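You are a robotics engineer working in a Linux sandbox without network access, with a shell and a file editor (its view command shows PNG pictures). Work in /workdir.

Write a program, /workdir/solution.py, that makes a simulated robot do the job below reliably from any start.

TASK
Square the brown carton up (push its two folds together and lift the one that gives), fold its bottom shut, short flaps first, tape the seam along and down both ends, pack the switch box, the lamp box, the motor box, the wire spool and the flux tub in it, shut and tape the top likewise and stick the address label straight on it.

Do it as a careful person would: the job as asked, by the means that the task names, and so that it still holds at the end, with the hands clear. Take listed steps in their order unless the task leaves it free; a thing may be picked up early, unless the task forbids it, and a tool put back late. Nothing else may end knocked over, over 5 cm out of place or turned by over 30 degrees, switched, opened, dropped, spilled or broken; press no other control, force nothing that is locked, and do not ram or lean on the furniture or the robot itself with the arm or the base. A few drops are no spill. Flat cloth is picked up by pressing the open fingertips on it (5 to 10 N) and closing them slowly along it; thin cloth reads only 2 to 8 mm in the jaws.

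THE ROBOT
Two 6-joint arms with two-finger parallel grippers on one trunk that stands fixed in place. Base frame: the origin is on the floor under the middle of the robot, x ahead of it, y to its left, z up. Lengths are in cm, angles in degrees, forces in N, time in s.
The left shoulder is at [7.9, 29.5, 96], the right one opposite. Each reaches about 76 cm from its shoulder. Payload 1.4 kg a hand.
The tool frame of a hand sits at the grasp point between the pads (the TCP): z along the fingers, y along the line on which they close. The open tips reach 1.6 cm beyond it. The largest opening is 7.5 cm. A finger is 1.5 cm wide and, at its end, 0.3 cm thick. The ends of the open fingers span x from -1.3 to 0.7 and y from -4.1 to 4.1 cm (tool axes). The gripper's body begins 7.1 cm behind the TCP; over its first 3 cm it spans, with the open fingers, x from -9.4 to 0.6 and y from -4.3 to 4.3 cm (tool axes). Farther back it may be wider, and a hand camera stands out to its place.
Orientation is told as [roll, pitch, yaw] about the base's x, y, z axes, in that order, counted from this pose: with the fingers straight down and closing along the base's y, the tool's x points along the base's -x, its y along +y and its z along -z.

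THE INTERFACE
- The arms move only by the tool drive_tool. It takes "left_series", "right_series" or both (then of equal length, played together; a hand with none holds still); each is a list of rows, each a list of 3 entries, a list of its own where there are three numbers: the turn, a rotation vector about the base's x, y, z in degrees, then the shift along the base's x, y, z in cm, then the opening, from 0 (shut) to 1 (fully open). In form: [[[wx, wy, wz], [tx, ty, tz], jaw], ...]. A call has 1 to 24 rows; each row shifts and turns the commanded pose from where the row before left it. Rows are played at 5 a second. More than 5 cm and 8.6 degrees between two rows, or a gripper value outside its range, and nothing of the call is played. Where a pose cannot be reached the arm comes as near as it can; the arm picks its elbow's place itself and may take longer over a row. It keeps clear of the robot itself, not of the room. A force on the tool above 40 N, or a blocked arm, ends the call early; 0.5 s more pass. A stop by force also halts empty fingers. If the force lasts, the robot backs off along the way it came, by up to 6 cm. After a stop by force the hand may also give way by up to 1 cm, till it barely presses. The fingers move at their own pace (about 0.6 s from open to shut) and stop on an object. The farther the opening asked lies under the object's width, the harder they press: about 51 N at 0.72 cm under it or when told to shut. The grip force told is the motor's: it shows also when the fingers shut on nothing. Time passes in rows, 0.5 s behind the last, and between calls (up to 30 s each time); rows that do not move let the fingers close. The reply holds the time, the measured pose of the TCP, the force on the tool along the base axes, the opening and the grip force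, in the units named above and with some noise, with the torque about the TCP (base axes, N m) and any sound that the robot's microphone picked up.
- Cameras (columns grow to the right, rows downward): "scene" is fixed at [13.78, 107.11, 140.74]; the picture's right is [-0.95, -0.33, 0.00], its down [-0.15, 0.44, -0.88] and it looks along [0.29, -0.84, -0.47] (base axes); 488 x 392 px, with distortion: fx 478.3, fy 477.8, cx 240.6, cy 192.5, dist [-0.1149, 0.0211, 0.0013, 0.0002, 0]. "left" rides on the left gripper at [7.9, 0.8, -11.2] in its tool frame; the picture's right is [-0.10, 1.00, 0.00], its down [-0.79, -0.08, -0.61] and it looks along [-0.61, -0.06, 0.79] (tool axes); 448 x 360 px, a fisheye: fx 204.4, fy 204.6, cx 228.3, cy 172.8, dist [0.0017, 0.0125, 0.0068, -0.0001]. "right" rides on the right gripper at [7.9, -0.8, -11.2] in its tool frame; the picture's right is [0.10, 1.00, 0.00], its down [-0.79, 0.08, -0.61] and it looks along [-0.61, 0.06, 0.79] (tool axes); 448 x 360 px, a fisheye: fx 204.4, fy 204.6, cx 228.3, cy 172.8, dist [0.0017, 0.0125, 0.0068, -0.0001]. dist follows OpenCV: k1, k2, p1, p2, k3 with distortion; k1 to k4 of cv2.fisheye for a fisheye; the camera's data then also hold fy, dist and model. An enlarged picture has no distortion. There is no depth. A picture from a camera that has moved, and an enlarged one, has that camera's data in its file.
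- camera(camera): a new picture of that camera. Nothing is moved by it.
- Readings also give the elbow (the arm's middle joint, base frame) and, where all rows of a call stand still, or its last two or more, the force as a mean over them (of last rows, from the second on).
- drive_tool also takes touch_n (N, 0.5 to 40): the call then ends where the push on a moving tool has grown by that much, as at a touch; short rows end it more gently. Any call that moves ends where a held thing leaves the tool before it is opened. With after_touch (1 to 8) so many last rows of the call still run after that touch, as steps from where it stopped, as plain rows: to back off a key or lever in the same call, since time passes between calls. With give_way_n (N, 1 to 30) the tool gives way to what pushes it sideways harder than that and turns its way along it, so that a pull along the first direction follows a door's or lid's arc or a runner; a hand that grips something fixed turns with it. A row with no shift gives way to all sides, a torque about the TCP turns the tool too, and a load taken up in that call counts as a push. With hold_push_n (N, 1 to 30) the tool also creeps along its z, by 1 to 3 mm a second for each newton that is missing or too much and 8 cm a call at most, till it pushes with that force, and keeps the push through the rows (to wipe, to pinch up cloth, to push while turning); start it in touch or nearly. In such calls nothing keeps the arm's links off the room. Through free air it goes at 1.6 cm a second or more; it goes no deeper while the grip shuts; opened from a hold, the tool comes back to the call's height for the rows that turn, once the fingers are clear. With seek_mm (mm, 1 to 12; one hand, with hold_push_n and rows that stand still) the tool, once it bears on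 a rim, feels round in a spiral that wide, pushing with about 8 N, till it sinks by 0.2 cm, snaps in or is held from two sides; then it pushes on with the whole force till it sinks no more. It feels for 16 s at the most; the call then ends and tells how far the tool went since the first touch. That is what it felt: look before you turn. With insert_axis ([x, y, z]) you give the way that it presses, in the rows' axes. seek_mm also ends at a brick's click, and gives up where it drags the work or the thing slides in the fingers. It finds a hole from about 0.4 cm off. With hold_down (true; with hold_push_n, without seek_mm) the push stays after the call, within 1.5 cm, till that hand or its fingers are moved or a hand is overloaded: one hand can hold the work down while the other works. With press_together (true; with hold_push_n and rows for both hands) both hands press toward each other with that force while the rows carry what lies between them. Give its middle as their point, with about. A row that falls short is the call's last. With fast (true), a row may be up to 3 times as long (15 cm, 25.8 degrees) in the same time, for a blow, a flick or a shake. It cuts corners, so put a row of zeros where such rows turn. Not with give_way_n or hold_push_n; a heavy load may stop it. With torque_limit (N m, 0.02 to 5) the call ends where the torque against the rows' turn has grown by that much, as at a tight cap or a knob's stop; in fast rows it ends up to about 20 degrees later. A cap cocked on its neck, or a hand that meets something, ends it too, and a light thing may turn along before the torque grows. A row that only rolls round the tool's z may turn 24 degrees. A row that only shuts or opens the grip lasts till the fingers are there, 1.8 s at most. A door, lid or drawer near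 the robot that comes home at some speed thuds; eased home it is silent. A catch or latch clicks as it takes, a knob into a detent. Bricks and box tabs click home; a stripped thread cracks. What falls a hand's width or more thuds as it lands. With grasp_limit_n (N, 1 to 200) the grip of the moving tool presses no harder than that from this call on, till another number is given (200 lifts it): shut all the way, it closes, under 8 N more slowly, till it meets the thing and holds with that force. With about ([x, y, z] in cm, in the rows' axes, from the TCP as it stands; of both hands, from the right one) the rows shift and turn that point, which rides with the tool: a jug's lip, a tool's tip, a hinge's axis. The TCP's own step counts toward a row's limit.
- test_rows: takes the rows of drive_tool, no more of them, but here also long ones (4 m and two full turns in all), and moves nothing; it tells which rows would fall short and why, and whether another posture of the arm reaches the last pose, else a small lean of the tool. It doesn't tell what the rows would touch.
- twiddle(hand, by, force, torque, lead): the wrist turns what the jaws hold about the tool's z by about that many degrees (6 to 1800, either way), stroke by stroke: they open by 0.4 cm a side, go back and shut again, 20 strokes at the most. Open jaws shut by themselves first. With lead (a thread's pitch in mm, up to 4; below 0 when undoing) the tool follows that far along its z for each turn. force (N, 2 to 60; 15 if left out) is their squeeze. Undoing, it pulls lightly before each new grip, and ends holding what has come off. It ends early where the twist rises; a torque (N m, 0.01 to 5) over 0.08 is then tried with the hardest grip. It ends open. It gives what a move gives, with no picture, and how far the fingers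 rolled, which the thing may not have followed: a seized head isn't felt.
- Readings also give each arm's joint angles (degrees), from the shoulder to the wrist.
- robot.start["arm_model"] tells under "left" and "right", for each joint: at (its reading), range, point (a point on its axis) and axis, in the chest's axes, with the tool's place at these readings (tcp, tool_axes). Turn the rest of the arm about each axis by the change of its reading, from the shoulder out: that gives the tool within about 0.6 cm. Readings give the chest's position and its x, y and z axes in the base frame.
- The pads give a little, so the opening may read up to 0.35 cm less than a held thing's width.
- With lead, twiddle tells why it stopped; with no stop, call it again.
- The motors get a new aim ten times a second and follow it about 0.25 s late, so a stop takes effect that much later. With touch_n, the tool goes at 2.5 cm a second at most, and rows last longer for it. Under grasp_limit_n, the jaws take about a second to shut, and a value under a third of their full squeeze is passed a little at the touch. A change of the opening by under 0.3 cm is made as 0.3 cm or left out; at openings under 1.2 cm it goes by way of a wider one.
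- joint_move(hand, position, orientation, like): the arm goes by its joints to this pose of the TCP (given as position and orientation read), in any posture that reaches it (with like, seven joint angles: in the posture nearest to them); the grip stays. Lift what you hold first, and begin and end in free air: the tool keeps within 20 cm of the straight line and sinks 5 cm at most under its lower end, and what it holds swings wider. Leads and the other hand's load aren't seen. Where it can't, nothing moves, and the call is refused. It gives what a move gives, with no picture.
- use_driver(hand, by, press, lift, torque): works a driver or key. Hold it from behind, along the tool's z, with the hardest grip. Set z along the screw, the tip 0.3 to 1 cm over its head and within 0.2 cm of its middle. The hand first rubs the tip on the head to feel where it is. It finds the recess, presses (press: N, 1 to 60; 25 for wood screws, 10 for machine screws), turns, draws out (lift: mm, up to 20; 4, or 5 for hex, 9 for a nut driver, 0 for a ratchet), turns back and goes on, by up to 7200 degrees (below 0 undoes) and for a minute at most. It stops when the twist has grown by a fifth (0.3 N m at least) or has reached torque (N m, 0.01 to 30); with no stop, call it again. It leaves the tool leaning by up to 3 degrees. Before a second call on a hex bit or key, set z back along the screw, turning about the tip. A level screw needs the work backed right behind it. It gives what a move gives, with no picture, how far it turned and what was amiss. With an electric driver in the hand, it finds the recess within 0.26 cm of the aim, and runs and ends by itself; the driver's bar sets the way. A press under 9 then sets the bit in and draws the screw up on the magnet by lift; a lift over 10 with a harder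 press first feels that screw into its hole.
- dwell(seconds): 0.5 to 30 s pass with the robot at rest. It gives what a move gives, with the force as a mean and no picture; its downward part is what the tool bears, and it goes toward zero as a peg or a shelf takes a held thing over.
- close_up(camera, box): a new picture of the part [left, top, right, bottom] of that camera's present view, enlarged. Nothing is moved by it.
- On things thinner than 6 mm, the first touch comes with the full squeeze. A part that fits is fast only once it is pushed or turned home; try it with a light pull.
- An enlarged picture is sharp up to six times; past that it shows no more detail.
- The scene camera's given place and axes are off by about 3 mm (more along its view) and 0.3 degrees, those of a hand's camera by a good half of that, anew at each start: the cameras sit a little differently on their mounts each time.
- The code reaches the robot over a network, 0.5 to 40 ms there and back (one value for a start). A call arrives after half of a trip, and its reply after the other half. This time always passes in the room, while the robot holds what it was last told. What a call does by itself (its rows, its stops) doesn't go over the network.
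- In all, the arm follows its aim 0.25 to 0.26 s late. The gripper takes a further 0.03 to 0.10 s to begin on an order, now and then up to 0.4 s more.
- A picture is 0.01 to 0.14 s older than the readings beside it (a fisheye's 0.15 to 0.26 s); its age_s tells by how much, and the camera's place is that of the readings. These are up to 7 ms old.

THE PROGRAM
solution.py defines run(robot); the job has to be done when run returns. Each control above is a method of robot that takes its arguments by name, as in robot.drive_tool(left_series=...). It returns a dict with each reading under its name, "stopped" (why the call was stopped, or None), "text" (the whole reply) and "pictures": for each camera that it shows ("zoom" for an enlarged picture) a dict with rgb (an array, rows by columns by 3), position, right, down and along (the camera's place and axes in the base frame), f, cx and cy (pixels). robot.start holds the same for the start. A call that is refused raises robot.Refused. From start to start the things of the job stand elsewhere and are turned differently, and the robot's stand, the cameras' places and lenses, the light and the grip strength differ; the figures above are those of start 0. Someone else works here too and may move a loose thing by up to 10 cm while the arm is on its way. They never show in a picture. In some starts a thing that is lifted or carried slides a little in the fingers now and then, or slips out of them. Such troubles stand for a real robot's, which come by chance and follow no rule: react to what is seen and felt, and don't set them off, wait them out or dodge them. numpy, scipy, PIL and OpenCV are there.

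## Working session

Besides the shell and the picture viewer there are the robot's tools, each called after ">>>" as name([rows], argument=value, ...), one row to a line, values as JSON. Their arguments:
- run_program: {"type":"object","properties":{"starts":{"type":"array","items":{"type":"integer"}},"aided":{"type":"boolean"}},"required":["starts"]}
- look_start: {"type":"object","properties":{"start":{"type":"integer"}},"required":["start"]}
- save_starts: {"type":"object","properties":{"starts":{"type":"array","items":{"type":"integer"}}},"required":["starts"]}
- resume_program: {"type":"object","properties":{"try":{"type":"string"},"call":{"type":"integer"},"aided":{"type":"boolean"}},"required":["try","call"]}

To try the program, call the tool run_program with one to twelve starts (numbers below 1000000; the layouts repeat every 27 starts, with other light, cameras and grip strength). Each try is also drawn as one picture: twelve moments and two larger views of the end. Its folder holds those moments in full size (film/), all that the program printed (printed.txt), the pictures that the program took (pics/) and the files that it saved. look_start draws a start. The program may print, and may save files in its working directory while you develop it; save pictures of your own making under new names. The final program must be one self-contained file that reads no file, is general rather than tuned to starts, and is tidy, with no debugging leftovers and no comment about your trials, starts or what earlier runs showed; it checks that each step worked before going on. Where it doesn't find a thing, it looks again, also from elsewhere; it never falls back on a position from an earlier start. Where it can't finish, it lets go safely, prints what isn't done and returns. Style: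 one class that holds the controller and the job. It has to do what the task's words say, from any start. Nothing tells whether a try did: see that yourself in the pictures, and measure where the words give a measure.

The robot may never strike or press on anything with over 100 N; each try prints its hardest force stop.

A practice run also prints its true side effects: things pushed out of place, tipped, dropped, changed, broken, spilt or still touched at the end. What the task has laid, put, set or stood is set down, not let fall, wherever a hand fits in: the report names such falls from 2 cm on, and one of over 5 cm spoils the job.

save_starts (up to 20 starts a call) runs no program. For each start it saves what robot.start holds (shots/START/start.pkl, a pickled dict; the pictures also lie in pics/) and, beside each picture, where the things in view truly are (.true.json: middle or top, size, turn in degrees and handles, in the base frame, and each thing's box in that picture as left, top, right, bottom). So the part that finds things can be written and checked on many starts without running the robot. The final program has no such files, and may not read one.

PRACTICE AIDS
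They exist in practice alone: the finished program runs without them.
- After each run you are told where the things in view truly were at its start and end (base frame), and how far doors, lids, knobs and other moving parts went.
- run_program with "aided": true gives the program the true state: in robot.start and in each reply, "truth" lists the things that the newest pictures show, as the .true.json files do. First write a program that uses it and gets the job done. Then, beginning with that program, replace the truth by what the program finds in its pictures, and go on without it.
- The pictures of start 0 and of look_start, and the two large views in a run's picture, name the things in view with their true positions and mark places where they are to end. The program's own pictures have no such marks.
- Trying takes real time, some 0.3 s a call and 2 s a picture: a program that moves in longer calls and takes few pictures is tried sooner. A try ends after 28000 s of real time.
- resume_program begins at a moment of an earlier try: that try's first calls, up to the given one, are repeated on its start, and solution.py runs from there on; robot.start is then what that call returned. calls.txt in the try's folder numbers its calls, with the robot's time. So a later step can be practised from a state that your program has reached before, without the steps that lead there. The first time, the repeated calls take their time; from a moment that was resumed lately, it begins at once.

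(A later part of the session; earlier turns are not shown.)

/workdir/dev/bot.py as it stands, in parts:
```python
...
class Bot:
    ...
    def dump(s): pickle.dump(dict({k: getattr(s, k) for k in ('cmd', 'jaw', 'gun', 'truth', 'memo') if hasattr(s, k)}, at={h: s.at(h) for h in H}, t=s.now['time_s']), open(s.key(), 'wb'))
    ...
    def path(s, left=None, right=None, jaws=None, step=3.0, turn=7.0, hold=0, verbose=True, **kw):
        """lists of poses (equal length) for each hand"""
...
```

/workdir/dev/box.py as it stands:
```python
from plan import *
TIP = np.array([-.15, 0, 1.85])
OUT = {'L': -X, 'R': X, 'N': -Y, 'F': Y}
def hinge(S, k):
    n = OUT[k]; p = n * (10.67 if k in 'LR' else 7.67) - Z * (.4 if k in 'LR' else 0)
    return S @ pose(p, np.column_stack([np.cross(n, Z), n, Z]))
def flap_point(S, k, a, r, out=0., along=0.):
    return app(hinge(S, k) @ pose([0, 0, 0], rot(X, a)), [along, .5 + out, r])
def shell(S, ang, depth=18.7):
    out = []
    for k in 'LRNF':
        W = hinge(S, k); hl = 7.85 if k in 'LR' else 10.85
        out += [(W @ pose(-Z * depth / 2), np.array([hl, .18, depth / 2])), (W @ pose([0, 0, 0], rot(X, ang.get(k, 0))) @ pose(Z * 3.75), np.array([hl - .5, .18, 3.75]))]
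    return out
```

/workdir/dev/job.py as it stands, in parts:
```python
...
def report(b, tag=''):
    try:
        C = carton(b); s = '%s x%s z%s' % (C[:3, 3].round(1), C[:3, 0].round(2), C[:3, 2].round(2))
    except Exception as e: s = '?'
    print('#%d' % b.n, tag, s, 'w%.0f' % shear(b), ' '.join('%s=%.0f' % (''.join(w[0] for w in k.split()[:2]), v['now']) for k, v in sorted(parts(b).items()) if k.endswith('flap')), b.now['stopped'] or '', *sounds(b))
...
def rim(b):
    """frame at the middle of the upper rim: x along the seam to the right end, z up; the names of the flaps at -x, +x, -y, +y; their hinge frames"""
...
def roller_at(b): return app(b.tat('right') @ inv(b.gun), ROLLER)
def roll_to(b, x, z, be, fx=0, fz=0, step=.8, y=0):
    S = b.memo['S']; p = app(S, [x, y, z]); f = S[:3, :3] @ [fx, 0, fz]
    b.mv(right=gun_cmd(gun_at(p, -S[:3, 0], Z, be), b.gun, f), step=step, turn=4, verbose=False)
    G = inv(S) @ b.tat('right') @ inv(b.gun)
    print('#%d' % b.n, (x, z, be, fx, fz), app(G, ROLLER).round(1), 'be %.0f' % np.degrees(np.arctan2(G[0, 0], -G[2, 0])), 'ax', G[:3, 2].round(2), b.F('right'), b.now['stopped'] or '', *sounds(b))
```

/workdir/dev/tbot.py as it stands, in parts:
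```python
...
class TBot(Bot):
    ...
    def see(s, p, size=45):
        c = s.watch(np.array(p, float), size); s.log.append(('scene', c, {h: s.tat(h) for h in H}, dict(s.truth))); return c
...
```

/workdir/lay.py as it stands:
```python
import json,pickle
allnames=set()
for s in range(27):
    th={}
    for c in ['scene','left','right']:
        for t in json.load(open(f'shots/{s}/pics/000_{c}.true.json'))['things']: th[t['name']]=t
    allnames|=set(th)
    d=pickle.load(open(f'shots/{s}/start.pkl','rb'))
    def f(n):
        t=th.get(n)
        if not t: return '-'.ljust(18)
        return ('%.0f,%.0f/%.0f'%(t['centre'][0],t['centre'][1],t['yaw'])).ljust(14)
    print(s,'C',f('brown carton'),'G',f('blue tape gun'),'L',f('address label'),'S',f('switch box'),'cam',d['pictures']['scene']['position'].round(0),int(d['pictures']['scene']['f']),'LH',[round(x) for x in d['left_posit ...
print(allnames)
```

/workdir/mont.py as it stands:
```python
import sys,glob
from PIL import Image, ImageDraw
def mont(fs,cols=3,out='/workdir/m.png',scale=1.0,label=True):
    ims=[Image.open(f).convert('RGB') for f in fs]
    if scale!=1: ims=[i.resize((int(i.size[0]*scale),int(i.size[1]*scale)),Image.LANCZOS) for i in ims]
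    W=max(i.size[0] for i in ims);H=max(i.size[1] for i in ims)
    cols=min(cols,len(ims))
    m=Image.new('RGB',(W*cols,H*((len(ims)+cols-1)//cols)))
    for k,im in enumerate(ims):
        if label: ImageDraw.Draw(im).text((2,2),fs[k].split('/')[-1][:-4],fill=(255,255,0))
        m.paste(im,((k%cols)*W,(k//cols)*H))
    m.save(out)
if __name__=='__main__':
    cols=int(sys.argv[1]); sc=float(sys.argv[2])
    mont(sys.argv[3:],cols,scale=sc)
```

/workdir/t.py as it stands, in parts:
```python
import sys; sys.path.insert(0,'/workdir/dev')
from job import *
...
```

>>> resume_program(try="052_start1", call=181, aided=true)

```text
start 1: the program ran to its end; ended at 278 s after 11 calls; force stops 0; side effects: parcel goods was pushed out of place; parcel gun is still touched; picture: runs/053_start1/film.png
truly, at the start (base frame, cm): brown carton middle [52.3, 15.6, 74.2], turned -91.0 degrees; switch box middle [48.6, 40.3, 75.6], turned -82.0 degrees; brown carton inside top [47.3, 15.6, 81.8], turned -91.0 degrees; lamp box middle [56.7, 44.7, 75.7], turned 7.0 degrees; motor box middle [56.8, 37.1, 76.1], turned 2.0 degrees; wire spool middle [40.8, 43.7, 75.8], turned 95.0 degrees; flux tub middle [41.6, 35.7, 76.3], turned -85.0 degrees; address label middle [60.3, -36.1, 81.5], turned -87.0 degrees; brown carton back bottom flap middle [42.8, 0.7, 75.1], turned to 0.0 degrees (shut 90.0, open 0.0); brown carton front bottom flap middle [42.9, 15.7, 74.2], turned to 0.0 degrees (shut 90.0, open 0.0); brown carton left bottom flap middle [43.3, 18.7, 74.8], turned to 0.0 degrees (shut 90.0, open 0.0); brown carton back wall middle [52.1, 0.6, 75.1], turned to 178.0 degrees (shut 90.0, open 0.0); brown carton left wall middle [52.3, 18.6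, 74.8], turned to 2.0 degrees (shut 90.0, open 0.0); order tray middle [49.1, 40.3, 74.6], turned -85.0 degrees; blue tape gun middle [51.7, -18.1, 76.9], turned 11.0 degrees; brown carton back top flap middle [61.5, 0.5, 75.1], turned to 0.0 degrees (shut 90.0, open 0.0)
truly, at the end (base frame, cm): brown carton middle [40.1, -2.9, 87.4], turned -33.0 degrees; switch box middle [48.7, 51.7, 75.6], turned -81.0 degrees; brown carton inside top [44.2, 3.6, 92.4], turned -33.0 degrees; lamp box middle [56.6, 58.8, 75.7], turned 5.0 degrees; motor box middle [56.1, 54.8, 76.1], turned 3.0 degrees; wire spool middle [40.9, 54.9, 75.8], turned 96.0 degrees; flux tub middle [41.7, 47.5, 76.3], turned -73.0 degrees; address label middle [60.3, -36.1, 81.5], turned -87.0 degrees; blue tape gun middle [28.4, 14.0, 106.4], turned -29.0 degrees; brown carton left bottom flap middle [38.5, 7.3, 92.4], turned to 90.7 degrees (shut 90.0, open 0.0); brown carton left wall middle [35.4, 9.4, 87.1], turned to 89.4 degrees (shut 90.0, open 0.0); brown carton front bottom flap middle [42.1, 0.4, 92.9], turned to 90.4 degrees (shut 90.0, open 0.0); brown carton back bottom flap middle [46.4, 6.8, 93.0], turned to 90.3 degrees (shut 90.0, open 0.0); brown carton back wall middle [48.6, 9.9, 87.4], turned to 90.6 degrees (shut 90.0, open 0.0); brown carton left top flap middle [35.6, 9.3, 78.1], turned to 0.0 degrees (shut 90.0, open 0.0); order tray middle [49.2, 51.8, 74.6], turned -84.0 degrees
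truly, parts that move: brown carton back bottom flap turns from 90 (shut) to 0 (open) degrees: 0 at the start, 0 to 90.4 on the way, 90.3 at the end; brown carton front bottom flap turns from 90 (shut) to 0 (open) degrees: 0 at the start, 0 to 90.4 on the way, 90.4 at the end; brown carton left bottom flap turns from 90 (shut) to 0 (open) degrees: 0 at the start, 0 to 91 on the way, 90.7 at the end; brown carton back wall turns from 90 (shut) to 0 (open) degrees: 178 at the start, 90.5 to 178 on the way, 90.6 at the end; brown carton left wall turns from 90 (shut) to 0 (open) degrees: 2 at the start, 2 to 89.5 on the way, 89.4 at the end; brown carton back top flap turns from 90 (shut) to 0 (open) degrees: 0 at the start, 0 to 0 on the way, 0 at the end; brown carton right bottom flap turns from 90 (shut) to 0 (open) degrees: 91.1 at the start, 91.1 to 91.1 on the way, 91.1 at the end; brown carton left top flap turns from 90 (shut) to 0 (open) degrees: 0 at the start, 0 to 0 on the way, 0 at the end
STATE nearest 0 0.14576491222538385
#3 left up [44.6  3.3 87.1] x[ 0.84 -0.55 -0.  ] z[-0.  0. -1.] w89 bb=90 fb=90 lb=91 lt=0 rb=91 
#4 left away [44.7  3.3 87.1] x[ 0.84 -0.55 -0.  ] z[ 0.  0. -1.] w89 bb=90 fb=90 lb=91 rb=91 
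#6 (-1, 1.3, -10, -2, -7) [-3.2 -0.2  1.3] be -13 ax [ 0.03 -1.    0.02] [ 4.8 -0.4  5.5]  heard: rip
#6  [44.7  3.3 87.1] x[ 0.84 -0.55 -0.  ] z[ 0.  0. -1.] w89 bb=90 fb=90 lb=91 rb=91  heard: rip
#7 (-4, 1.3, 5, -2, -7) [-5.8  0.2  1.3] be 2 ax [ 0.03 -1.    0.  ] [ 1.4 -0.2  3.1]  heard: rip
#7  [44.7  3.3 87.1] x[ 0.84 -0.55 -0.  ] z[ 0.  0. -1.] w89 bb=90 fb=90 lb=91 rb=91  heard: rip
#8 (-7, 1.3, 25, -2, -7) [-8.5  0.9  1.4] be 23 ax [ 0.03 -1.   -0.01] [1.7 0.3 3.4]  heard: rip, rip
#8  [44.7  3.3 87.1] x[ 0.84 -0.55 -0.  ] z[ 0.  0. -1.] w89 bb=90 fb=90 lb=91 rb=91  heard: rip, rip
#9 (-9.5, 1.3, 45, -2, -7) [-11.    1.    1.4] be 43 ax [ 0.03 -1.   -0.03] [ 0.7 -0.7  3. ]  heard: rip
#9  [44.6  3.3 87.1] x[ 0.84 -0.55 -0.  ] z[-0.  0. -1.] w89 bb=90 fb=90 lb=91 lt=0 rb=91  heard: rip
#10 (-10.8, 1.3, 56, -2, -7) [-12.3   1.3   1.4] be 54 ax [ 0.03 -1.   -0.03] [-0.3 -0.7  0.8] 
#10  [44.4  3.5 87.4] x[ 0.84 -0.55  0.03] z[ 0.02 -0.01 -1.  ] w89 bb=90 fb=90 lb=91 lt=0 rb=91
```

```bash
cd /workdir; cat > solution.py <<'E'
import sys; sys.path.insert(0,'/workdir/dev')
from job import *
def run(robot):
    b=TBot(robot,1); S=b.memo['S']
    def rel(): print('     rel', app(inv(rim(b)[0]), roller_at(b)).round(1))
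    roll_to(b,-12.3,1.3,56,0,-1,y=0); report(b); rel()
    b.memo['S']=S=rim(b)[0]
    for x,z in ((-11.9,.5),(-12.0,-.5),(-12.0,-2),(-12,-3.5),(-12,-5)):
        roll_to(b,x,z,58,1.5,0,y=-.5,step=.5); report(b); rel()
    b.see(S[:3,3]+Z*0,45); b.dump()
E
```

```text
(no output)
```

>>> resume_program(try="053_start1", call=192, aided=true)

```text
start 1: the program ran to its end; ended at 287 s after 8 calls; force stops 0; side effects: parcel goods was pushed out of place; parcel gun is still touched; picture: runs/054_start1/film.png
truly, at the start (base frame, cm): brown carton middle [52.3, 15.6, 74.2], turned -91.0 degrees; switch box middle [48.6, 40.3, 75.6], turned -82.0 degrees; brown carton inside top [47.3, 15.6, 81.8], turned -91.0 degrees; lamp box middle [56.7, 44.7, 75.7], turned 7.0 degrees; motor box middle [56.8, 37.1, 76.1], turned 2.0 degrees; wire spool middle [40.8, 43.7, 75.8], turned 95.0 degrees; flux tub middle [41.6, 35.7, 76.3], turned -85.0 degrees; address label middle [60.3, -36.1, 81.5], turned -87.0 degrees; brown carton back bottom flap middle [42.8, 0.7, 75.1], turned to 0.0 degrees (shut 90.0, open 0.0); brown carton front bottom flap middle [42.9, 15.7, 74.2], turned to 0.0 degrees (shut 90.0, open 0.0); brown carton left bottom flap middle [43.3, 18.7, 74.8], turned to 0.0 degrees (shut 90.0, open 0.0); brown carton back wall middle [52.1, 0.6, 75.1], turned to 178.0 degrees (shut 90.0, open 0.0); brown carton left wall middle [52.3, 18.6, 74.8], turned to 2.0 degrees (shut 90.0, open 0.0); order tray middle [49.1, 40.3, 74.6], turned -85.0 degrees; blue tape gun middle [51.7, -18.1, 76.9], turned 11.0 degrees; brown carton back top flap middle [61.5, 0.5, 75.1], turned to 0.0 degrees (shut 90.0, open 0.0)
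truly, at the end (base frame, cm): brown carton middle [42.0, -4.2, 87.1], turned -32.0 degrees; switch box middle [48.7, 51.7, 75.6], turned -81.0 degrees; brown carton inside top [46.1, 2.3, 92.1], turned -32.0 degrees; lamp box middle [56.6, 58.8, 75.7], turned 5.0 degrees; motor box middle [56.1, 54.8, 76.1], turned 3.0 degrees; wire spool middle [40.9, 54.9, 75.8], turned 96.0 degrees; flux tub middle [41.7, 47.5, 76.3], turned -73.0 degrees; address label middle [60.3, -36.1, 81.5], turned -87.0 degrees; blue tape gun middle [27.3, 13.2, 99.8], turned -34.0 degrees; brown carton left wall middle [37.1, 8.0, 87.1], turned to 89.4 degrees (shut 90.0, open 0.0); brown carton left bottom flap middle [40.3, 5.9, 92.3], turned to 90.6 degrees (shut 90.0, open 0.0); brown carton left top flap middle [37.1, 8.0, 78.2], turned to 0.0 degrees (shut 90.0, open 0.0); brown carton front bottom flap middle [44.0, -1.0, 92.7], turned to 90.4 degrees (shut 90.0, open 0.0); brown carton back bottom flap middle [48.3, 5.5, 92.7], turned to 90.2 degrees (shut 90.0, open 0.0); brown carton back wall middle [50.3, 8.7, 87.1], turned to 90.6 degrees (shut 90.0, open 0.0); brown carton front top flap middle [42.0, -4.2, 77.8], turned to 0.5 degrees (shut 90.0, open 0.0)
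truly, parts that move: brown carton back bottom flap turns from 90 (shut) to 0 (open) degrees: 0 at the start, 0 to 90.4 on the way, 90.2 at the end; brown carton front bottom flap turns from 90 (shut) to 0 (open) degrees: 0 at the start, 0 to 90.4 on the way, 90.4 at the end; brown carton left bottom flap turns from 90 (shut) to 0 (open) degrees: 0 at the start, 0 to 91 on the way, 90.6 at the end; brown carton back wall turns from 90 (shut) to 0 (open) degrees: 178 at the start, 90.6 to 178 on the way, 90.6 at the end; brown carton left wall turns from 90 (shut) to 0 (open) degrees: 2 at the start, 2 to 89.4 on the way, 89.4 at the end; brown carton back top flap turns from 90 (shut) to 0 (open) degrees: 0 at the start, 0 to 1.3 on the way, 1.3 at the end; brown carton left top flap turns from 90 (shut) to 0 (open) degrees: 0 at the start, 0 to 0 on the way, 0 at the end; brown carton front top flap turns from 90 (shut) to 0 (open) degrees: 0.5 at the start, 0.5 to 0.5 on the way, 0.5 at the end
STATE nearest 0 0.050197648378379235
#1 (-12.3, 1.3, 56, 0, -1) [-12.7  -0.3   0.3] be 55 ax [ 0.01 -1.    0.01] [ 0.3  0.  -4.6] 
#1  [45.1  3.  87.1] x[ 0.84 -0.54 -0.  ] z[-0.  0. -1.] w89 bb=90 fb=90 lb=91 lt=0 
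     rel [-12.2  -0.3   0.3]
#2 (-11.9, 0.5, 58, 1.5, 0) [-10.9  -0.9   1.4] be 59 ax [-0.03 -1.   -0.01] [ 0.1 -0.5 -2.2] 
#2  [45.2  3.  87.1] x[ 0.84 -0.54 -0.  ] z[-0.  0. -1.] w89 bb=90 fb=90 lb=91 lt=0 
     rel [-10.9  -0.8   1.4]
#3 (-12.0, -0.5, 58, 1.5, 0) [-11.1  -0.7   0.7] be 58 ax [-0.03 -1.   -0.02] [ 0.1  0.4 -2.5] 
#3  [45.6  2.6 87.1] x[ 0.85 -0.53 -0.  ] z[-0.  0. -1.] w89 bb=90 fb=90 lb=91 lt=0 
     rel [-11.7  -0.5   0.7]
#4 (-12.0, -2, 58, 1.5, 0) [-10.9  -1.1  -1.3] be 59 ax [-0.03 -1.   -0.  ] [-0.3 -0.3 -2.8] 
#4  [46.1  2.3 87.1] x[ 0.85 -0.53 -0.  ] z[-0.  0. -1.] w89 bb=90 fb=90 lb=91 lt=0 
     rel [-12.2  -0.9  -1.3]
#5 (-12, -3.5, 58, 1.5, 0) [-10.9  -1.1  -2.8] be 59 ax [-0.03 -1.   -0.  ] [ 0.7  1.3 -2. ] 
#5  [46.1  2.3 87.1] x[ 0.85 -0.53 -0.  ] z[-0.  0. -1.] w89 bb=90 fb=90 lb=91 lt=0 
     rel [-12.1  -0.9  -2.8]
#6 (-12, -5, 58, 1.5, 0) [-10.9  -1.1  -4.3] be 59 ax [-0.03 -1.   -0.  ] [-0.5  0.5 -2.9] 
#6  [46.1  2.3 87.1] x[ 0.85 -0.53 -0.  ] z[-0. -0. -1.] w89 bb=90 fb=90 ft=0 lb=91 lt=0 
     rel [-12.2  -0.9  -4.3]
```

```bash
cd /workdir; python3 mont.py 2 1.5 runs/053_start1/pics/*zoom*.png runs/054_start1/pics/*zoom*.png; ls runs/053_start1/pics/ runs/054_start1/pics/
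```

```text
runs/053_start1/pics/:
232_zoom.json
232_zoom.png
233_scene.json
233_scene.png
234_zoom.json
234_zoom.png
237_zoom.json
237_zoom.png
244_zoom.json
244_zoom.png

runs/054_start1/pics/:
246_zoom.json
246_zoom.png
253_scene.json
253_scene.png
254_zoom.json
254_zoom.png
```

View /workdir/m.png

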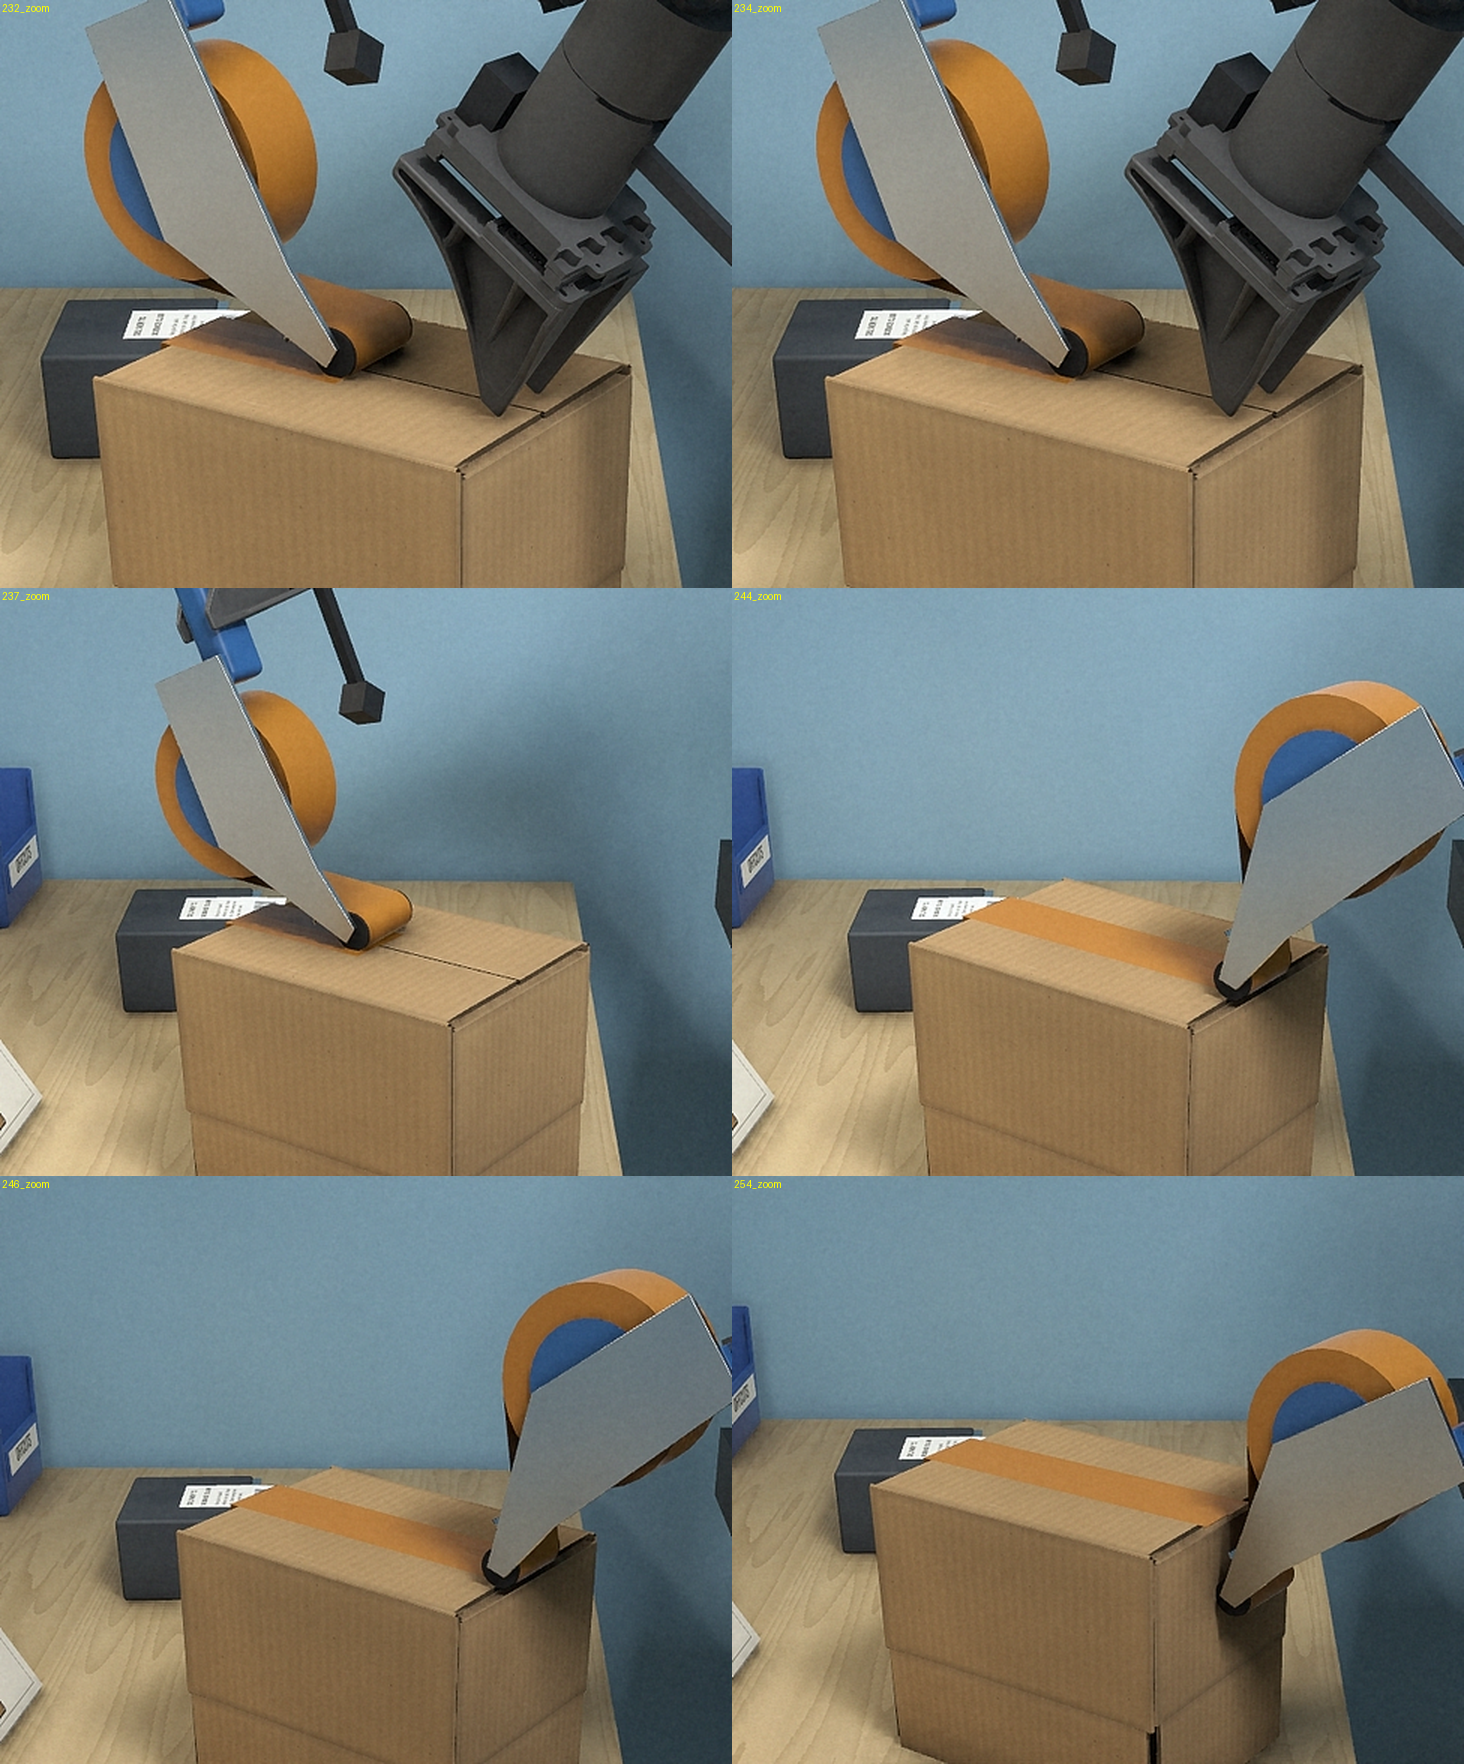

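```bash
cd /workdir; cat > solution.py <<'E'
import sys; sys.path.insert(0,'/workdir/dev')
from job import *
def run(robot):
    b=TBot(robot,1); S=b.memo['S']
    def rel(): print('     rel', app(inv(rim(b)[0]), roller_at(b)).round(1))
    for x,z,be in ((-13,-5,45),(-15,-5,35),(-17,-5,25)):
        roll_to(b,x,z,be,0,0,y=-.5,step=.8); report(b); rel()
    b.see(S[:3,3]+Z*0,45)
    for x,z,be in ((-19,-2,10),(-19,4,0),(-19,10,0)):
        roll_to(b,x,z,be,0,0,y=-.5,step=.8); report(b); rel()
    b.see(S[:3,3]+Z*0,45); b.dump()
E
```

```text
(no output)
```

>>> resume_program(try="054_start1", call=200, aided=true)

```text
start 1: the program ran to its end; ended at 297 s after 9 calls; force stops 0; side effects: parcel goods was pushed out of place; parcel gun is still touched; picture: runs/055_start1/film.png
truly, at the start (base frame, cm): brown carton middle [52.3, 15.6, 74.2], turned -91.0 degrees; switch box middle [48.6, 40.3, 75.6], turned -82.0 degrees; brown carton inside top [47.3, 15.6, 81.8], turned -91.0 degrees; lamp box middle [56.7, 44.7, 75.7], turned 7.0 degrees; motor box middle [56.8, 37.1, 76.1], turned 2.0 degrees; wire spool middle [40.8, 43.7, 75.8], turned 95.0 degrees; flux tub middle [41.6, 35.7, 76.3], turned -85.0 degrees; address label middle [60.3, -36.1, 81.5], turned -87.0 degrees; brown carton back bottom flap middle [42.8, 0.7, 75.1], turned to 0.0 degrees (shut 90.0, open 0.0); brown carton front bottom flap middle [42.9, 15.7, 74.2], turned to 0.0 degrees (shut 90.0, open 0.0); brown carton left bottom flap middle [43.3, 18.7, 74.8], turned to 0.0 degrees (shut 90.0, open 0.0); brown carton back wall middle [52.1, 0.6, 75.1], turned to 178.0 degrees (shut 90.0, open 0.0); brown carton left wall middle [52.3, 18.6, 74.8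], turned to 2.0 degrees (shut 90.0, open 0.0); order tray middle [49.1, 40.3, 74.6], turned -85.0 degrees; blue tape gun middle [51.7, -18.1, 76.9], turned 11.0 degrees; brown carton back top flap middle [61.5, 0.5, 75.1], turned to 0.0 degrees (shut 90.0, open 0.0)
truly, at the end (base frame, cm): brown carton middle [42.0, -4.2, 87.1], turned -32.0 degrees; switch box middle [48.7, 51.7, 75.6], turned -81.0 degrees; brown carton inside top [46.1, 2.3, 92.1], turned -32.0 degrees; lamp box middle [56.6, 58.8, 75.7], turned 5.0 degrees; motor box middle [56.1, 54.8, 76.1], turned 3.0 degrees; wire spool middle [40.9, 54.9, 75.8], turned 96.0 degrees; flux tub middle [41.7, 47.5, 76.3], turned -73.0 degrees; address label middle [60.3, -36.1, 81.5], turned -87.0 degrees; blue tape gun middle [32.7, 9.9, 116.7], turned 26.0 degrees; brown carton left bottom flap middle [40.3, 5.9, 92.3], turned to 90.6 degrees (shut 90.0, open 0.0); brown carton front bottom flap middle [44.0, -1.0, 92.7], turned to 90.3 degrees (shut 90.0, open 0.0); brown carton back bottom flap middle [48.3, 5.5, 92.7], turned to 90.2 degrees (shut 90.0, open 0.0); brown carton left wall middle [37.1, 8.0, 87.1], turned to 89.4 degrees (shut 90.0, open 0.0); order tray middle [49.2, 51.8, 74.6], turned -84.0 degrees; brown carton back wall middle [50.3, 8.7, 87.1], turned to 90.6 degrees (shut 90.0, open 0.0)
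truly, parts that move: brown carton back bottom flap turns from 90 (shut) to 0 (open) degrees: 0 at the start, 0 to 90.3 on the way, 90.2 at the end; brown carton front bottom flap turns from 90 (shut) to 0 (open) degrees: 0 at the start, 0 to 90.4 on the way, 90.3 at the end; brown carton left bottom flap turns from 90 (shut) to 0 (open) degrees: 0 at the start, 0 to 90.7 on the way, 90.6 at the end; brown carton back wall turns from 90 (shut) to 0 (open) degrees: 178 at the start, 90.6 to 178 on the way, 90.6 at the end; brown carton left wall turns from 90 (shut) to 0 (open) degrees: 2 at the start, 2 to 89.4 on the way, 89.4 at the end; brown carton back top flap turns from 90 (shut) to 0 (open) degrees: 0 at the start, 0 to 1.3 on the way, 1.2 at the end; brown carton left top flap turns from 90 (shut) to 0 (open) degrees: 0 at the start, 0 to 0 on the way, 0 at the end; brown carton right wall turns from 90 (shut) to 0 (open) degrees: 89.4 at the start, 89.4 to 89.4 on the way, 89.4 at the end
STATE nearest 0 0.12449489742785255
#1 (-13, -5, 45, 0, 0) [-13.1  -0.6  -5.1] be 45 ax [ 0.   -1.   -0.01] [-0.7  0.1 -7.6] 
#1  [46.1  2.3 87.1] x[ 0.84 -0.54 -0.  ] z[-0.  0. -1.] w89 bb=90 bt=1 fb=90 lb=91 lt=0 
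     rel [-14.3  -0.4  -5.1]
#2 (-15, -5, 35, 0, 0) [-15.1  -0.5  -5. ] be 35 ax [ 0.   -1.   -0.01] [-0.2  3.  -4.6] 
#2  [46.1  2.3 87.1] x[ 0.84 -0.54 -0.  ] z[-0.  0. -1.] w89 bb=90 bt=1 fb=90 lb=91 lt=0 
     rel [-16.3  -0.3  -5. ]
#3 (-17, -5, 25, 0, 0) [-17.3  -0.5  -5.2] be 24 ax [-0.   -1.   -0.01] [-0.3 -0.2 -3.5] 
#3  [46.1  2.3 87.1] x[ 0.84 -0.54 -0.  ] z[-0.  0. -1.] w89 bb=90 bt=1 fb=90 lb=91 lt=0 
     rel [-18.5  -0.3  -5.2]
#6 (-19, -2, 10, 0, 0) [-19.1  -0.4  -2. ] be 10 ax [-0.   -1.   -0.01] [-0.2  0.  -4.8]  heard: snap
#6  [46.1  2.3 87.1] x[ 0.85 -0.53 -0.  ] z[-0.  0. -1.] w89 bb=90 fb=90 lb=91 lt=0  heard: snap
     rel [-20.3  -0.1  -2. ]
#7 (-19, 4, 0, 0, 0) [-19.   -0.3   4.1] be 0 ax [-0.   -1.   -0.01] [ 1.2  0.5 -3.4] 
#7  [46.1  2.3 87.1] x[ 0.85 -0.53 -0.  ] z[-0.  0. -1.] w89 bb=90 fb=90 lb=91 lt=0 
     rel [-20.2  -0.    4.1]
#8 (-19, 10, 0, 0, 0) [-18.9  -0.5  10.2] be -0 ax [-0.   -1.   -0.02] [-0.9 -1.2 -6. ] 
#8  [46.1  2.3 87.1] x[ 0.85 -0.53 -0.  ] z[-0.  0. -1.] w89 bb=90 fb=90 lb=91 
     rel [-20.1  -0.2  10.2]
```

```bash
cd /workdir; python3 mont.py 2 1.5 $(ls runs/055_start1/pics/*zoom*.png | tail -2)
```

```text
(no output)
```

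View /workdir/m.png

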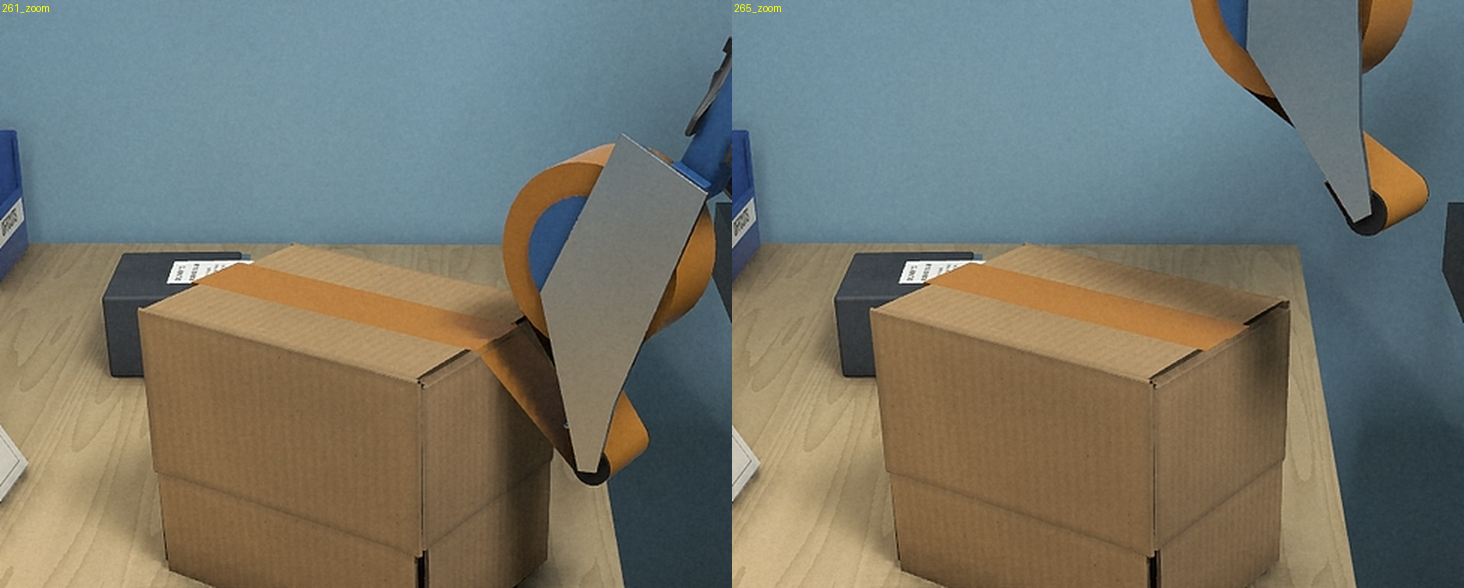

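```bash
cd /workdir; cat dev/plan.py; cat runs/046_start1/solution.py; python3 lay.py
```

```text
from base import *
def spin(k, deg):
    """stack of rotations about the base axis k"""
    a = np.radians(np.asarray(deg, float)); R = np.zeros(a.shape + (3, 3)); i, j = (k + 1) % 3, (k + 2) % 3
    R[..., k, k] = 1; R[..., i, i] = R[..., j, j] = np.cos(a); R[..., j, i] = np.sin(a); R[..., i, j] = -np.sin(a)
    return R
def links(h, Q):
    sg = SIDE[h]; Q = np.asarray(Q, float); Rb = spin(2, -sg * Q[..., 0])
    P0 = np.array([6, 30 * sg, 96.0]) + 2 * Rb[..., 0]
    P1 = P0 + L1 * (Rb @ spin(1, Q[..., 1]))[..., 2]
    P2 = P1 + L2 * (Rb @ spin(1, Q[..., 1] + Q[..., 2] - BEND))[..., 2]
    Rd = Rb @ spin(1, Q[..., 1] + Q[..., 2] + Q[..., 3]); P3 = P2 + L3 * Rd[..., 2]
    R = Rd @ spin(0, -sg * (Q[..., 4] - 90)) @ spin(2, -sg * Q[..., 5])
    return P0, P1, P2, P3, Rd, R
def hand_balls(h, w):
    B = []
    for s in (-1, 1):
        for x, z, r in ((.2, 1.55, .3), (-.5, 1.55, .3), (.2, .6, .35), (-1.4, .6, .35), (.2, -.6, .45), (-1.2, -.6, .45), (-2.5, -.6, .45), (0, -2, .65), (-1.8, -2, .65), (-3.4, -2, .65),
                        (-.3, -3.6, .95), (-2.7, -3.6, .95), (-4.7, -3.6, .95), (-.5, -5.3, 1.2), (-3.3, -5.3, 1.2), (-6, -5.3, 1.2), (-9, -6.2, 1.2)):
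            B.append((x, s * (w / 2 + r * .8), z, r))
    B += [(x, y, -7.5, 1.35) for x in (-8.3, -5.7, -3.1, -.6) for y in (-3.15, 0, 3.15)] + [(-4.4, 0, z, 3) for z in (-10.5, -13.5, -16.6)]
    return np.array(B + [(8.6, .8 * SIDE[h], -12, 1.8)] + [(x, .5 * SIDE[h], -12, .8) for x in (.5, 2.3, 4.1, 5.9)])
def hull(h, Q, balls):
    """centres (..., n, 3) and radii of the balls that cover the arm and the hand"""
    P0, P1, P2, P3, Rd, R = links(h, Q)
    hand = P3[..., None, :] + (balls[:, :3] - WRIST) @ np.swapaxes(R, -1, -2)
    arm = [P3 - 4.6 * Rd[..., 0], (P2 + P3) / 2] + [P2 + (P1 - P2) * s for s in np.linspace(0, 1, 7)] + [P1 + (P0 - P1) * s for s in np.linspace(.2, 1, 5)]
    return np.concatenate([hand, np.stack(arm, -2)], -2), np.r_[balls[:, 3], 3.6, 3.3, 3.6, [3.3] * 5, 4.8, [3.6] * 4, 4.5]
def box_gap(P, T, half):
    d = np.abs(app(inv(T), P)) - half
    return np.linalg.norm(np.maximum(d, 0), axis=-1) + np.minimum(d.max(-1), 0)
FIXED = [(pose([1, 0, 83]), np.array([13.5, 48, 3])), (pose([-7, 0, 120]), np.array([3, 3, 40])), (pose([70, 0, 70]), np.array([50, 100, 4]))]
def gaps(h, Q, balls, boxes, other=None):
    P, r = hull(h, Q, balls); n = len(balls)
    g = np.min([(box_gap(P, T, half) - r).min(-1) for T, half in boxes], 0)
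    g = np.minimum(g, (np.linalg.norm(P[..., :n, None, :] - P[..., None, -5:, :], axis=-1) - r[:n, None] - r[-5:]).min((-1, -2)) + 1)
    if other is not None:
        big = r > .6; O, ro = other; O = O[ro > .6]; ro = ro[ro > .6]
        g = np.minimum(g, (np.linalg.norm(P[..., big, None, :] - O, axis=-1) - r[big, None] - ro).min((-1, -2)) - 1)
    return g
def route(h, a, b, gap, want=2.5, seed=0):
    """joint path from a to b that keeps clear, or None"""
    rng = np.random.default_rng(seed); ga, gb = gap(np.array([a, b])); weight = np.array([1, 1, .8, .45, .4, .25])
    def line(p, q): return p + (q - p) * np.linspace(0, 1, int(np.abs((q - p) * weight).max() / 1.5) + 2)[:, None]
    def clear(p, q):
        Q = line(p, q); far = lambda e: np.linalg.norm((Q - e) * weight, axis=1)
        need = np.minimum(want, np.minimum(ga - .35 + .12 * far(a), gb - .35 + .12 * far(b)))
        return (gap(Q[::4]) >= need[::4]).all() and (gap(Q) >= need).all()
    if clear(a, b): return [a, b]
    trees = [[(a, None)], [(b, None)]]
    for n in range(500):
        mine, theirs = trees[n % 2], trees[1 - n % 2]; s = rng.random()
        q = np.clip(a + (b - a) * s + [0, -8, 0, 0, 0, 0] + rng.normal(size=6) * [10, 14, 16, 16, 14, 14] * (1 + n / 200), LIM[:, 0] + 5, LIM[:, 1] - 5)
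        near = lambda tree: sorted(tree, key=lambda k: np.linalg.norm((k[0] - q) * weight))
        k = near(mine)[0]; d = np.linalg.norm((q - k[0]) * weight); q = k[0] + (q - k[0]) * min(1, rng.uniform(6, 25) / d)
        if not clear(k[0], q): continue
        mine.append((q, k))
        for m in near(theirs)[:2]:
            if clear(q, m[0]):
                def back(k): return [] if k is None else back(k[1]) + [k[0]]
                way = back(mine[-1]) + back(m)[::-1]; way = way[::-1] if n % 2 else way; i = 0
                while i < len(way) - 2:
                    j = next(j for j in range(len(way) - 1, i, -1) if j == i + 1 or clear(way[i], way[j])); way = way[:i + 1] + way[j:]; i += 1
                return way
    return None
def angles(h, p, R):
    """joint angles for stacks of tool places, and the margin to the nearest limit"""
    sg = SIDE[h]; W = p + R @ WRIST - [6, 30 * sg, 96.0]; az = np.degrees(np.arctan2(W[..., 1], W[..., 0])); M = spin(2, -az) @ R
    pitch = np.arctan2(M[..., 0, 2], M[..., 2, 2]); pitch = np.where(pitch < -1, pitch + 2 * np.pi, pitch)
    r = np.hypot(W[..., 0], W[..., 1]) - 2 - L3 * np.sin(pitch); z = W[..., 2] - L3 * np.cos(pitch); D = np.hypot(r, z)
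    e = np.arccos(np.clip((D * D - L1 * L1 - L2 * L2) / (2 * L1 * L2), -1, 1)); a = np.arctan2(r, z) - np.arctan2(L2 * np.sin(e), L1 + L2 * np.cos(e))
    Q = np.stack([-sg * az, np.degrees(a), np.degrees(e) + BEND, np.degrees(pitch - a - e) - BEND, 90 + sg * np.degrees(np.arcsin(np.clip(M[..., 1, 2], -1, 1))), -sg * np.degrees(np.arctan2(M[..., 1, 0], M[..., 1, 1]))], -1)
    return Q, np.minimum(np.minimum(Q - LIM[:, 0], LIM[:, 1] - Q).min(-1), 4 * (L1 + L2 - D))
def leanings(most=60, step=10):
    t = np.arange(-most, most + 1, step); a, b, c = [v.ravel() for v in np.meshgrid(t, t, np.arange(-180, 180, 15))]; k = np.hypot(a, b) <= most
    return Rot.from_rotvec(np.radians(np.c_[a, b, 0 * a][k])).as_matrix() @ spin(2, c[k]) @ R0
LEANINGS = leanings()
def choose(h, points, gap, like=None, Rs=LEANINGS, off=np.array([-.15, 0, 1.85])):
    """the orientation that serves best at all these fingertip places; gap: list of functions"""
    Q, m = angles(h, np.asarray(points)[:, None] - Rs @ off, Rs); m = m.min(0); k = np.flatnonzero(m > 4)
    if not len(k): raise RuntimeError('no pose')
    g = np.min([f(q[k]) for f, q in zip(gap, Q)], 0); s = np.minimum(m[k], 25) / 10 + np.minimum(g, 2) * 2 + np.minimum(g, 4) * .2 + (like(Rs[k]) if like else 0)
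    i = s.argmax(); print('   choose', h, to_rpy(Rs[k[i]]).round(0), 'z', Rs[k[i]][:, 2].round(2), 'margin %.0f gap %.1f' % (m[k[i]], g[i]))
    return Rs[k[i]]
import sys; sys.path.insert(0,'/workdir/dev')
from job import *
def run(robot):
    b=TBot(robot,1); b.see([42,4,86],70); report(b); b.jaw['right']=0; b.jaw['left']=0
    transit(b,'right',pose([36,-30,94],rpy(0,-10,0))); b.cam('right'); print(b.truth['blue tape gun'], b.truth.get('label feeder'))
    take_gun(b,grasp_in_gun(80,-7.5)); put_gun(b,pose([39,-30,76.9],rot(Z,-75))); b.cam('right')
    take_gun(b,grasp_in_gun(85,-6,flip=True)); b.cam('right'); print(b.truth['blue tape gun'], (b.tat('right')@inv(b.gun))[:3,3]); pickle.dump(b.gun,open('/workdir/gun1.pkl','wb'))
0 C 52,1/-116      G -                  L 52,-51/-97     S 53,26/-85      cam [ 14. 107. 141.] 478 LH [32, 23, 96] RH [27, -6, 99]
1 C 52,16/-91      G 52,-18/11      L 60,-36/-87     S 49,40/-82      cam [ 39.  94. 127.] 396 LH [25, 30, 101] RH [27, 1, 96]
2 C 46,21/-77      G 48,-14/0       L 49,-31/-85     S 42,47/110      cam [-20.  74. 109.] 478 LH [27, 41, 99] RH [27, 4, 96]
3 C 51,15/-77      G 48,-19/13      L 49,-37/-108    S 49,41/-85      cam [-31. 115. 117.] 478 LH [18, 53, 101] RH [27, 0, 96]
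4 C 43,7/-98       G -                  L 47,-45/-87     S 41,32/-86      cam [  5.  91. 107.] 478 LH [20, 52, 96] RH [27, -2, 96]
5 C 41,3/8         G -                  L 49,-49/-75     S 44,30/-84      cam [ -0.  34. 218.] 478 LH [28, 57, 96] RH [27, -6, 96]
6 C 50,11/-59      G 52,-26/1       L 47,-42/-119    S 49,37/-95      cam [-43. 109. 122.] 478 LH [24, 60, 96] RH [27, -2, 96]
7 C 39,4/-106      G -                  L 48,-52/-92     S 38,26/-87      cam [-22. 161. 132.] 478 LH [22, 50, 100] RH [27, -6, 96]
8 C 40,19/-78      G 38,-14/-4      L 41,-38/-69     S 39,41/-87      cam [-21. 120. 131.] 478 LH [33, 36, 101] RH [27, 3, 96]
9 C 52,11/-93      G 55,-22/-3      L 54,-43/-57     S 54,36/-87      cam [ -9.  88. 109.] 478 LH [20, 52, 99] RH [27, -2, 99]
10 C 53,18/-102     G 54,-16/8       L 58,-36/-71     S 50,41/-85      cam [  0. 128. 128.] 478 LH [18, 53, 102] RH [27, 0, 96]
11 C 52,18/-100     G 53,-16/5       L 50,-39/-68     S 49,41/-84      cam [-15. 125. 120.] 478 LH [17, 54, 98] RH [27, 1, 96]
12 C 48,16/-91      G 49,-17/1       L 58,-34/-87     S 50,40/-87      cam [ -1. 116. 138.] 478 LH [29, 34, 98] RH [27, 1, 96]
13 C 54,24/-96      G 52,-12/8       L 54,-32/-70     S 54,46/-89      cam [ 11. 129. 140.] 478 LH [16, 54, 99] RH [27, 5, 98]
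14 C 41,13/-93      G 40,-22/0       L 42,-44/-65     S 40,36/-87      cam [-31. 106. 136.] 478 LH [31, 34, 96] RH [31, -37, 95]
15 C 53,16/-87      G 53,-16/4       L 52,-38/-73     S 43,42/174      cam [  9.  90. 125.] 478 LH [29, 36, 99] RH [27, -2, 96]
16 C -                  G 50,-27/2       L 55,-42/-103    S 48,36/-81      cam [-132.  109.  179.] 478 LH [20, 52, 100] RH [27, 0, 96]
17 C 40,13/-90      G 40,-21/4       L 45,-40/-118    S 40,36/-87      cam [-35. 149. 127.] 478 LH [29, 38, 96] RH [27, 2, 96]
18 C 53,15/-100     G -                  L 57,-41/-101    S 53,36/-87      cam [  7.  78. 122.] 478 LH [32, 31, 96] RH [27, -1, 96]
19 C -                  G 42,-16/0       L 48,-33/-90     S 44,40/-87      cam [ 25.   0. 179.] 407 LH [34, 42, 96] RH [27, 2, 96]
20 C 42,6/-92       G -                  L 44,-46/-113    S 44,30/-87      cam [-10.  88. 111.] 478 LH [26, 59, 96] RH [27, -5, 96]
21 C 53,24/-74      G 48,-11/7       L 55,-30/-109    S 43,50/2        cam [ 21. 106. 120.] 446 LH [19, 63, 96] RH [27, 3, 96]
22 C 52,16/-88      G 55,-18/7       L 64,-36/-100    S 54,40/-87      cam [  3.  85. 105.] 474 LH [28, 34, 102] RH [27, 0, 96]
23 C 48,24/-90      G 52,-11/17      L 60,-30/-123    S 50,46/-87      cam [ 30. 110. 117.] 478 LH [19, 62, 96] RH [27, 4, 96]
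24 C 53,18/-95      G 49,-19/1       L 61,-37/-85     S 48,42/-91      cam [-19.  88. 113.] 478 LH [21, 62, 96] RH [27, 2, 96]
25 C 47,22/-90      G 48,-11/4       L 48,-34/-64     S 46,45/-73      cam [-46. 100. 143.] 478 LH [19, 63, 96] RH [27, 1, 96]
26 C 53,13/-100     G 50,-22/14      L 59,-40/-93     S 46,37/-82      cam [ 25. 108. 109.] 441 LH [23, 60, 96] RH [27, -3, 96]
{'brown carton back bottom flap', 'brown carton left wall', 'brown carton back wall', 'brown carton left top flap', 'brown carton left bottom flap', 'wire spool', 'label feeder', 'motor box', 'brown carton front top flap', 'switch box', 'brown carton', 'address label', 'order tray', 'brown carton back top flap', 'orange t-shirt', 'brown carton front bottom flap', 'flux tub', 'lamp box', 'brown carton inside', 'blue tape gun', 'brown carton right bottom flap'}
```

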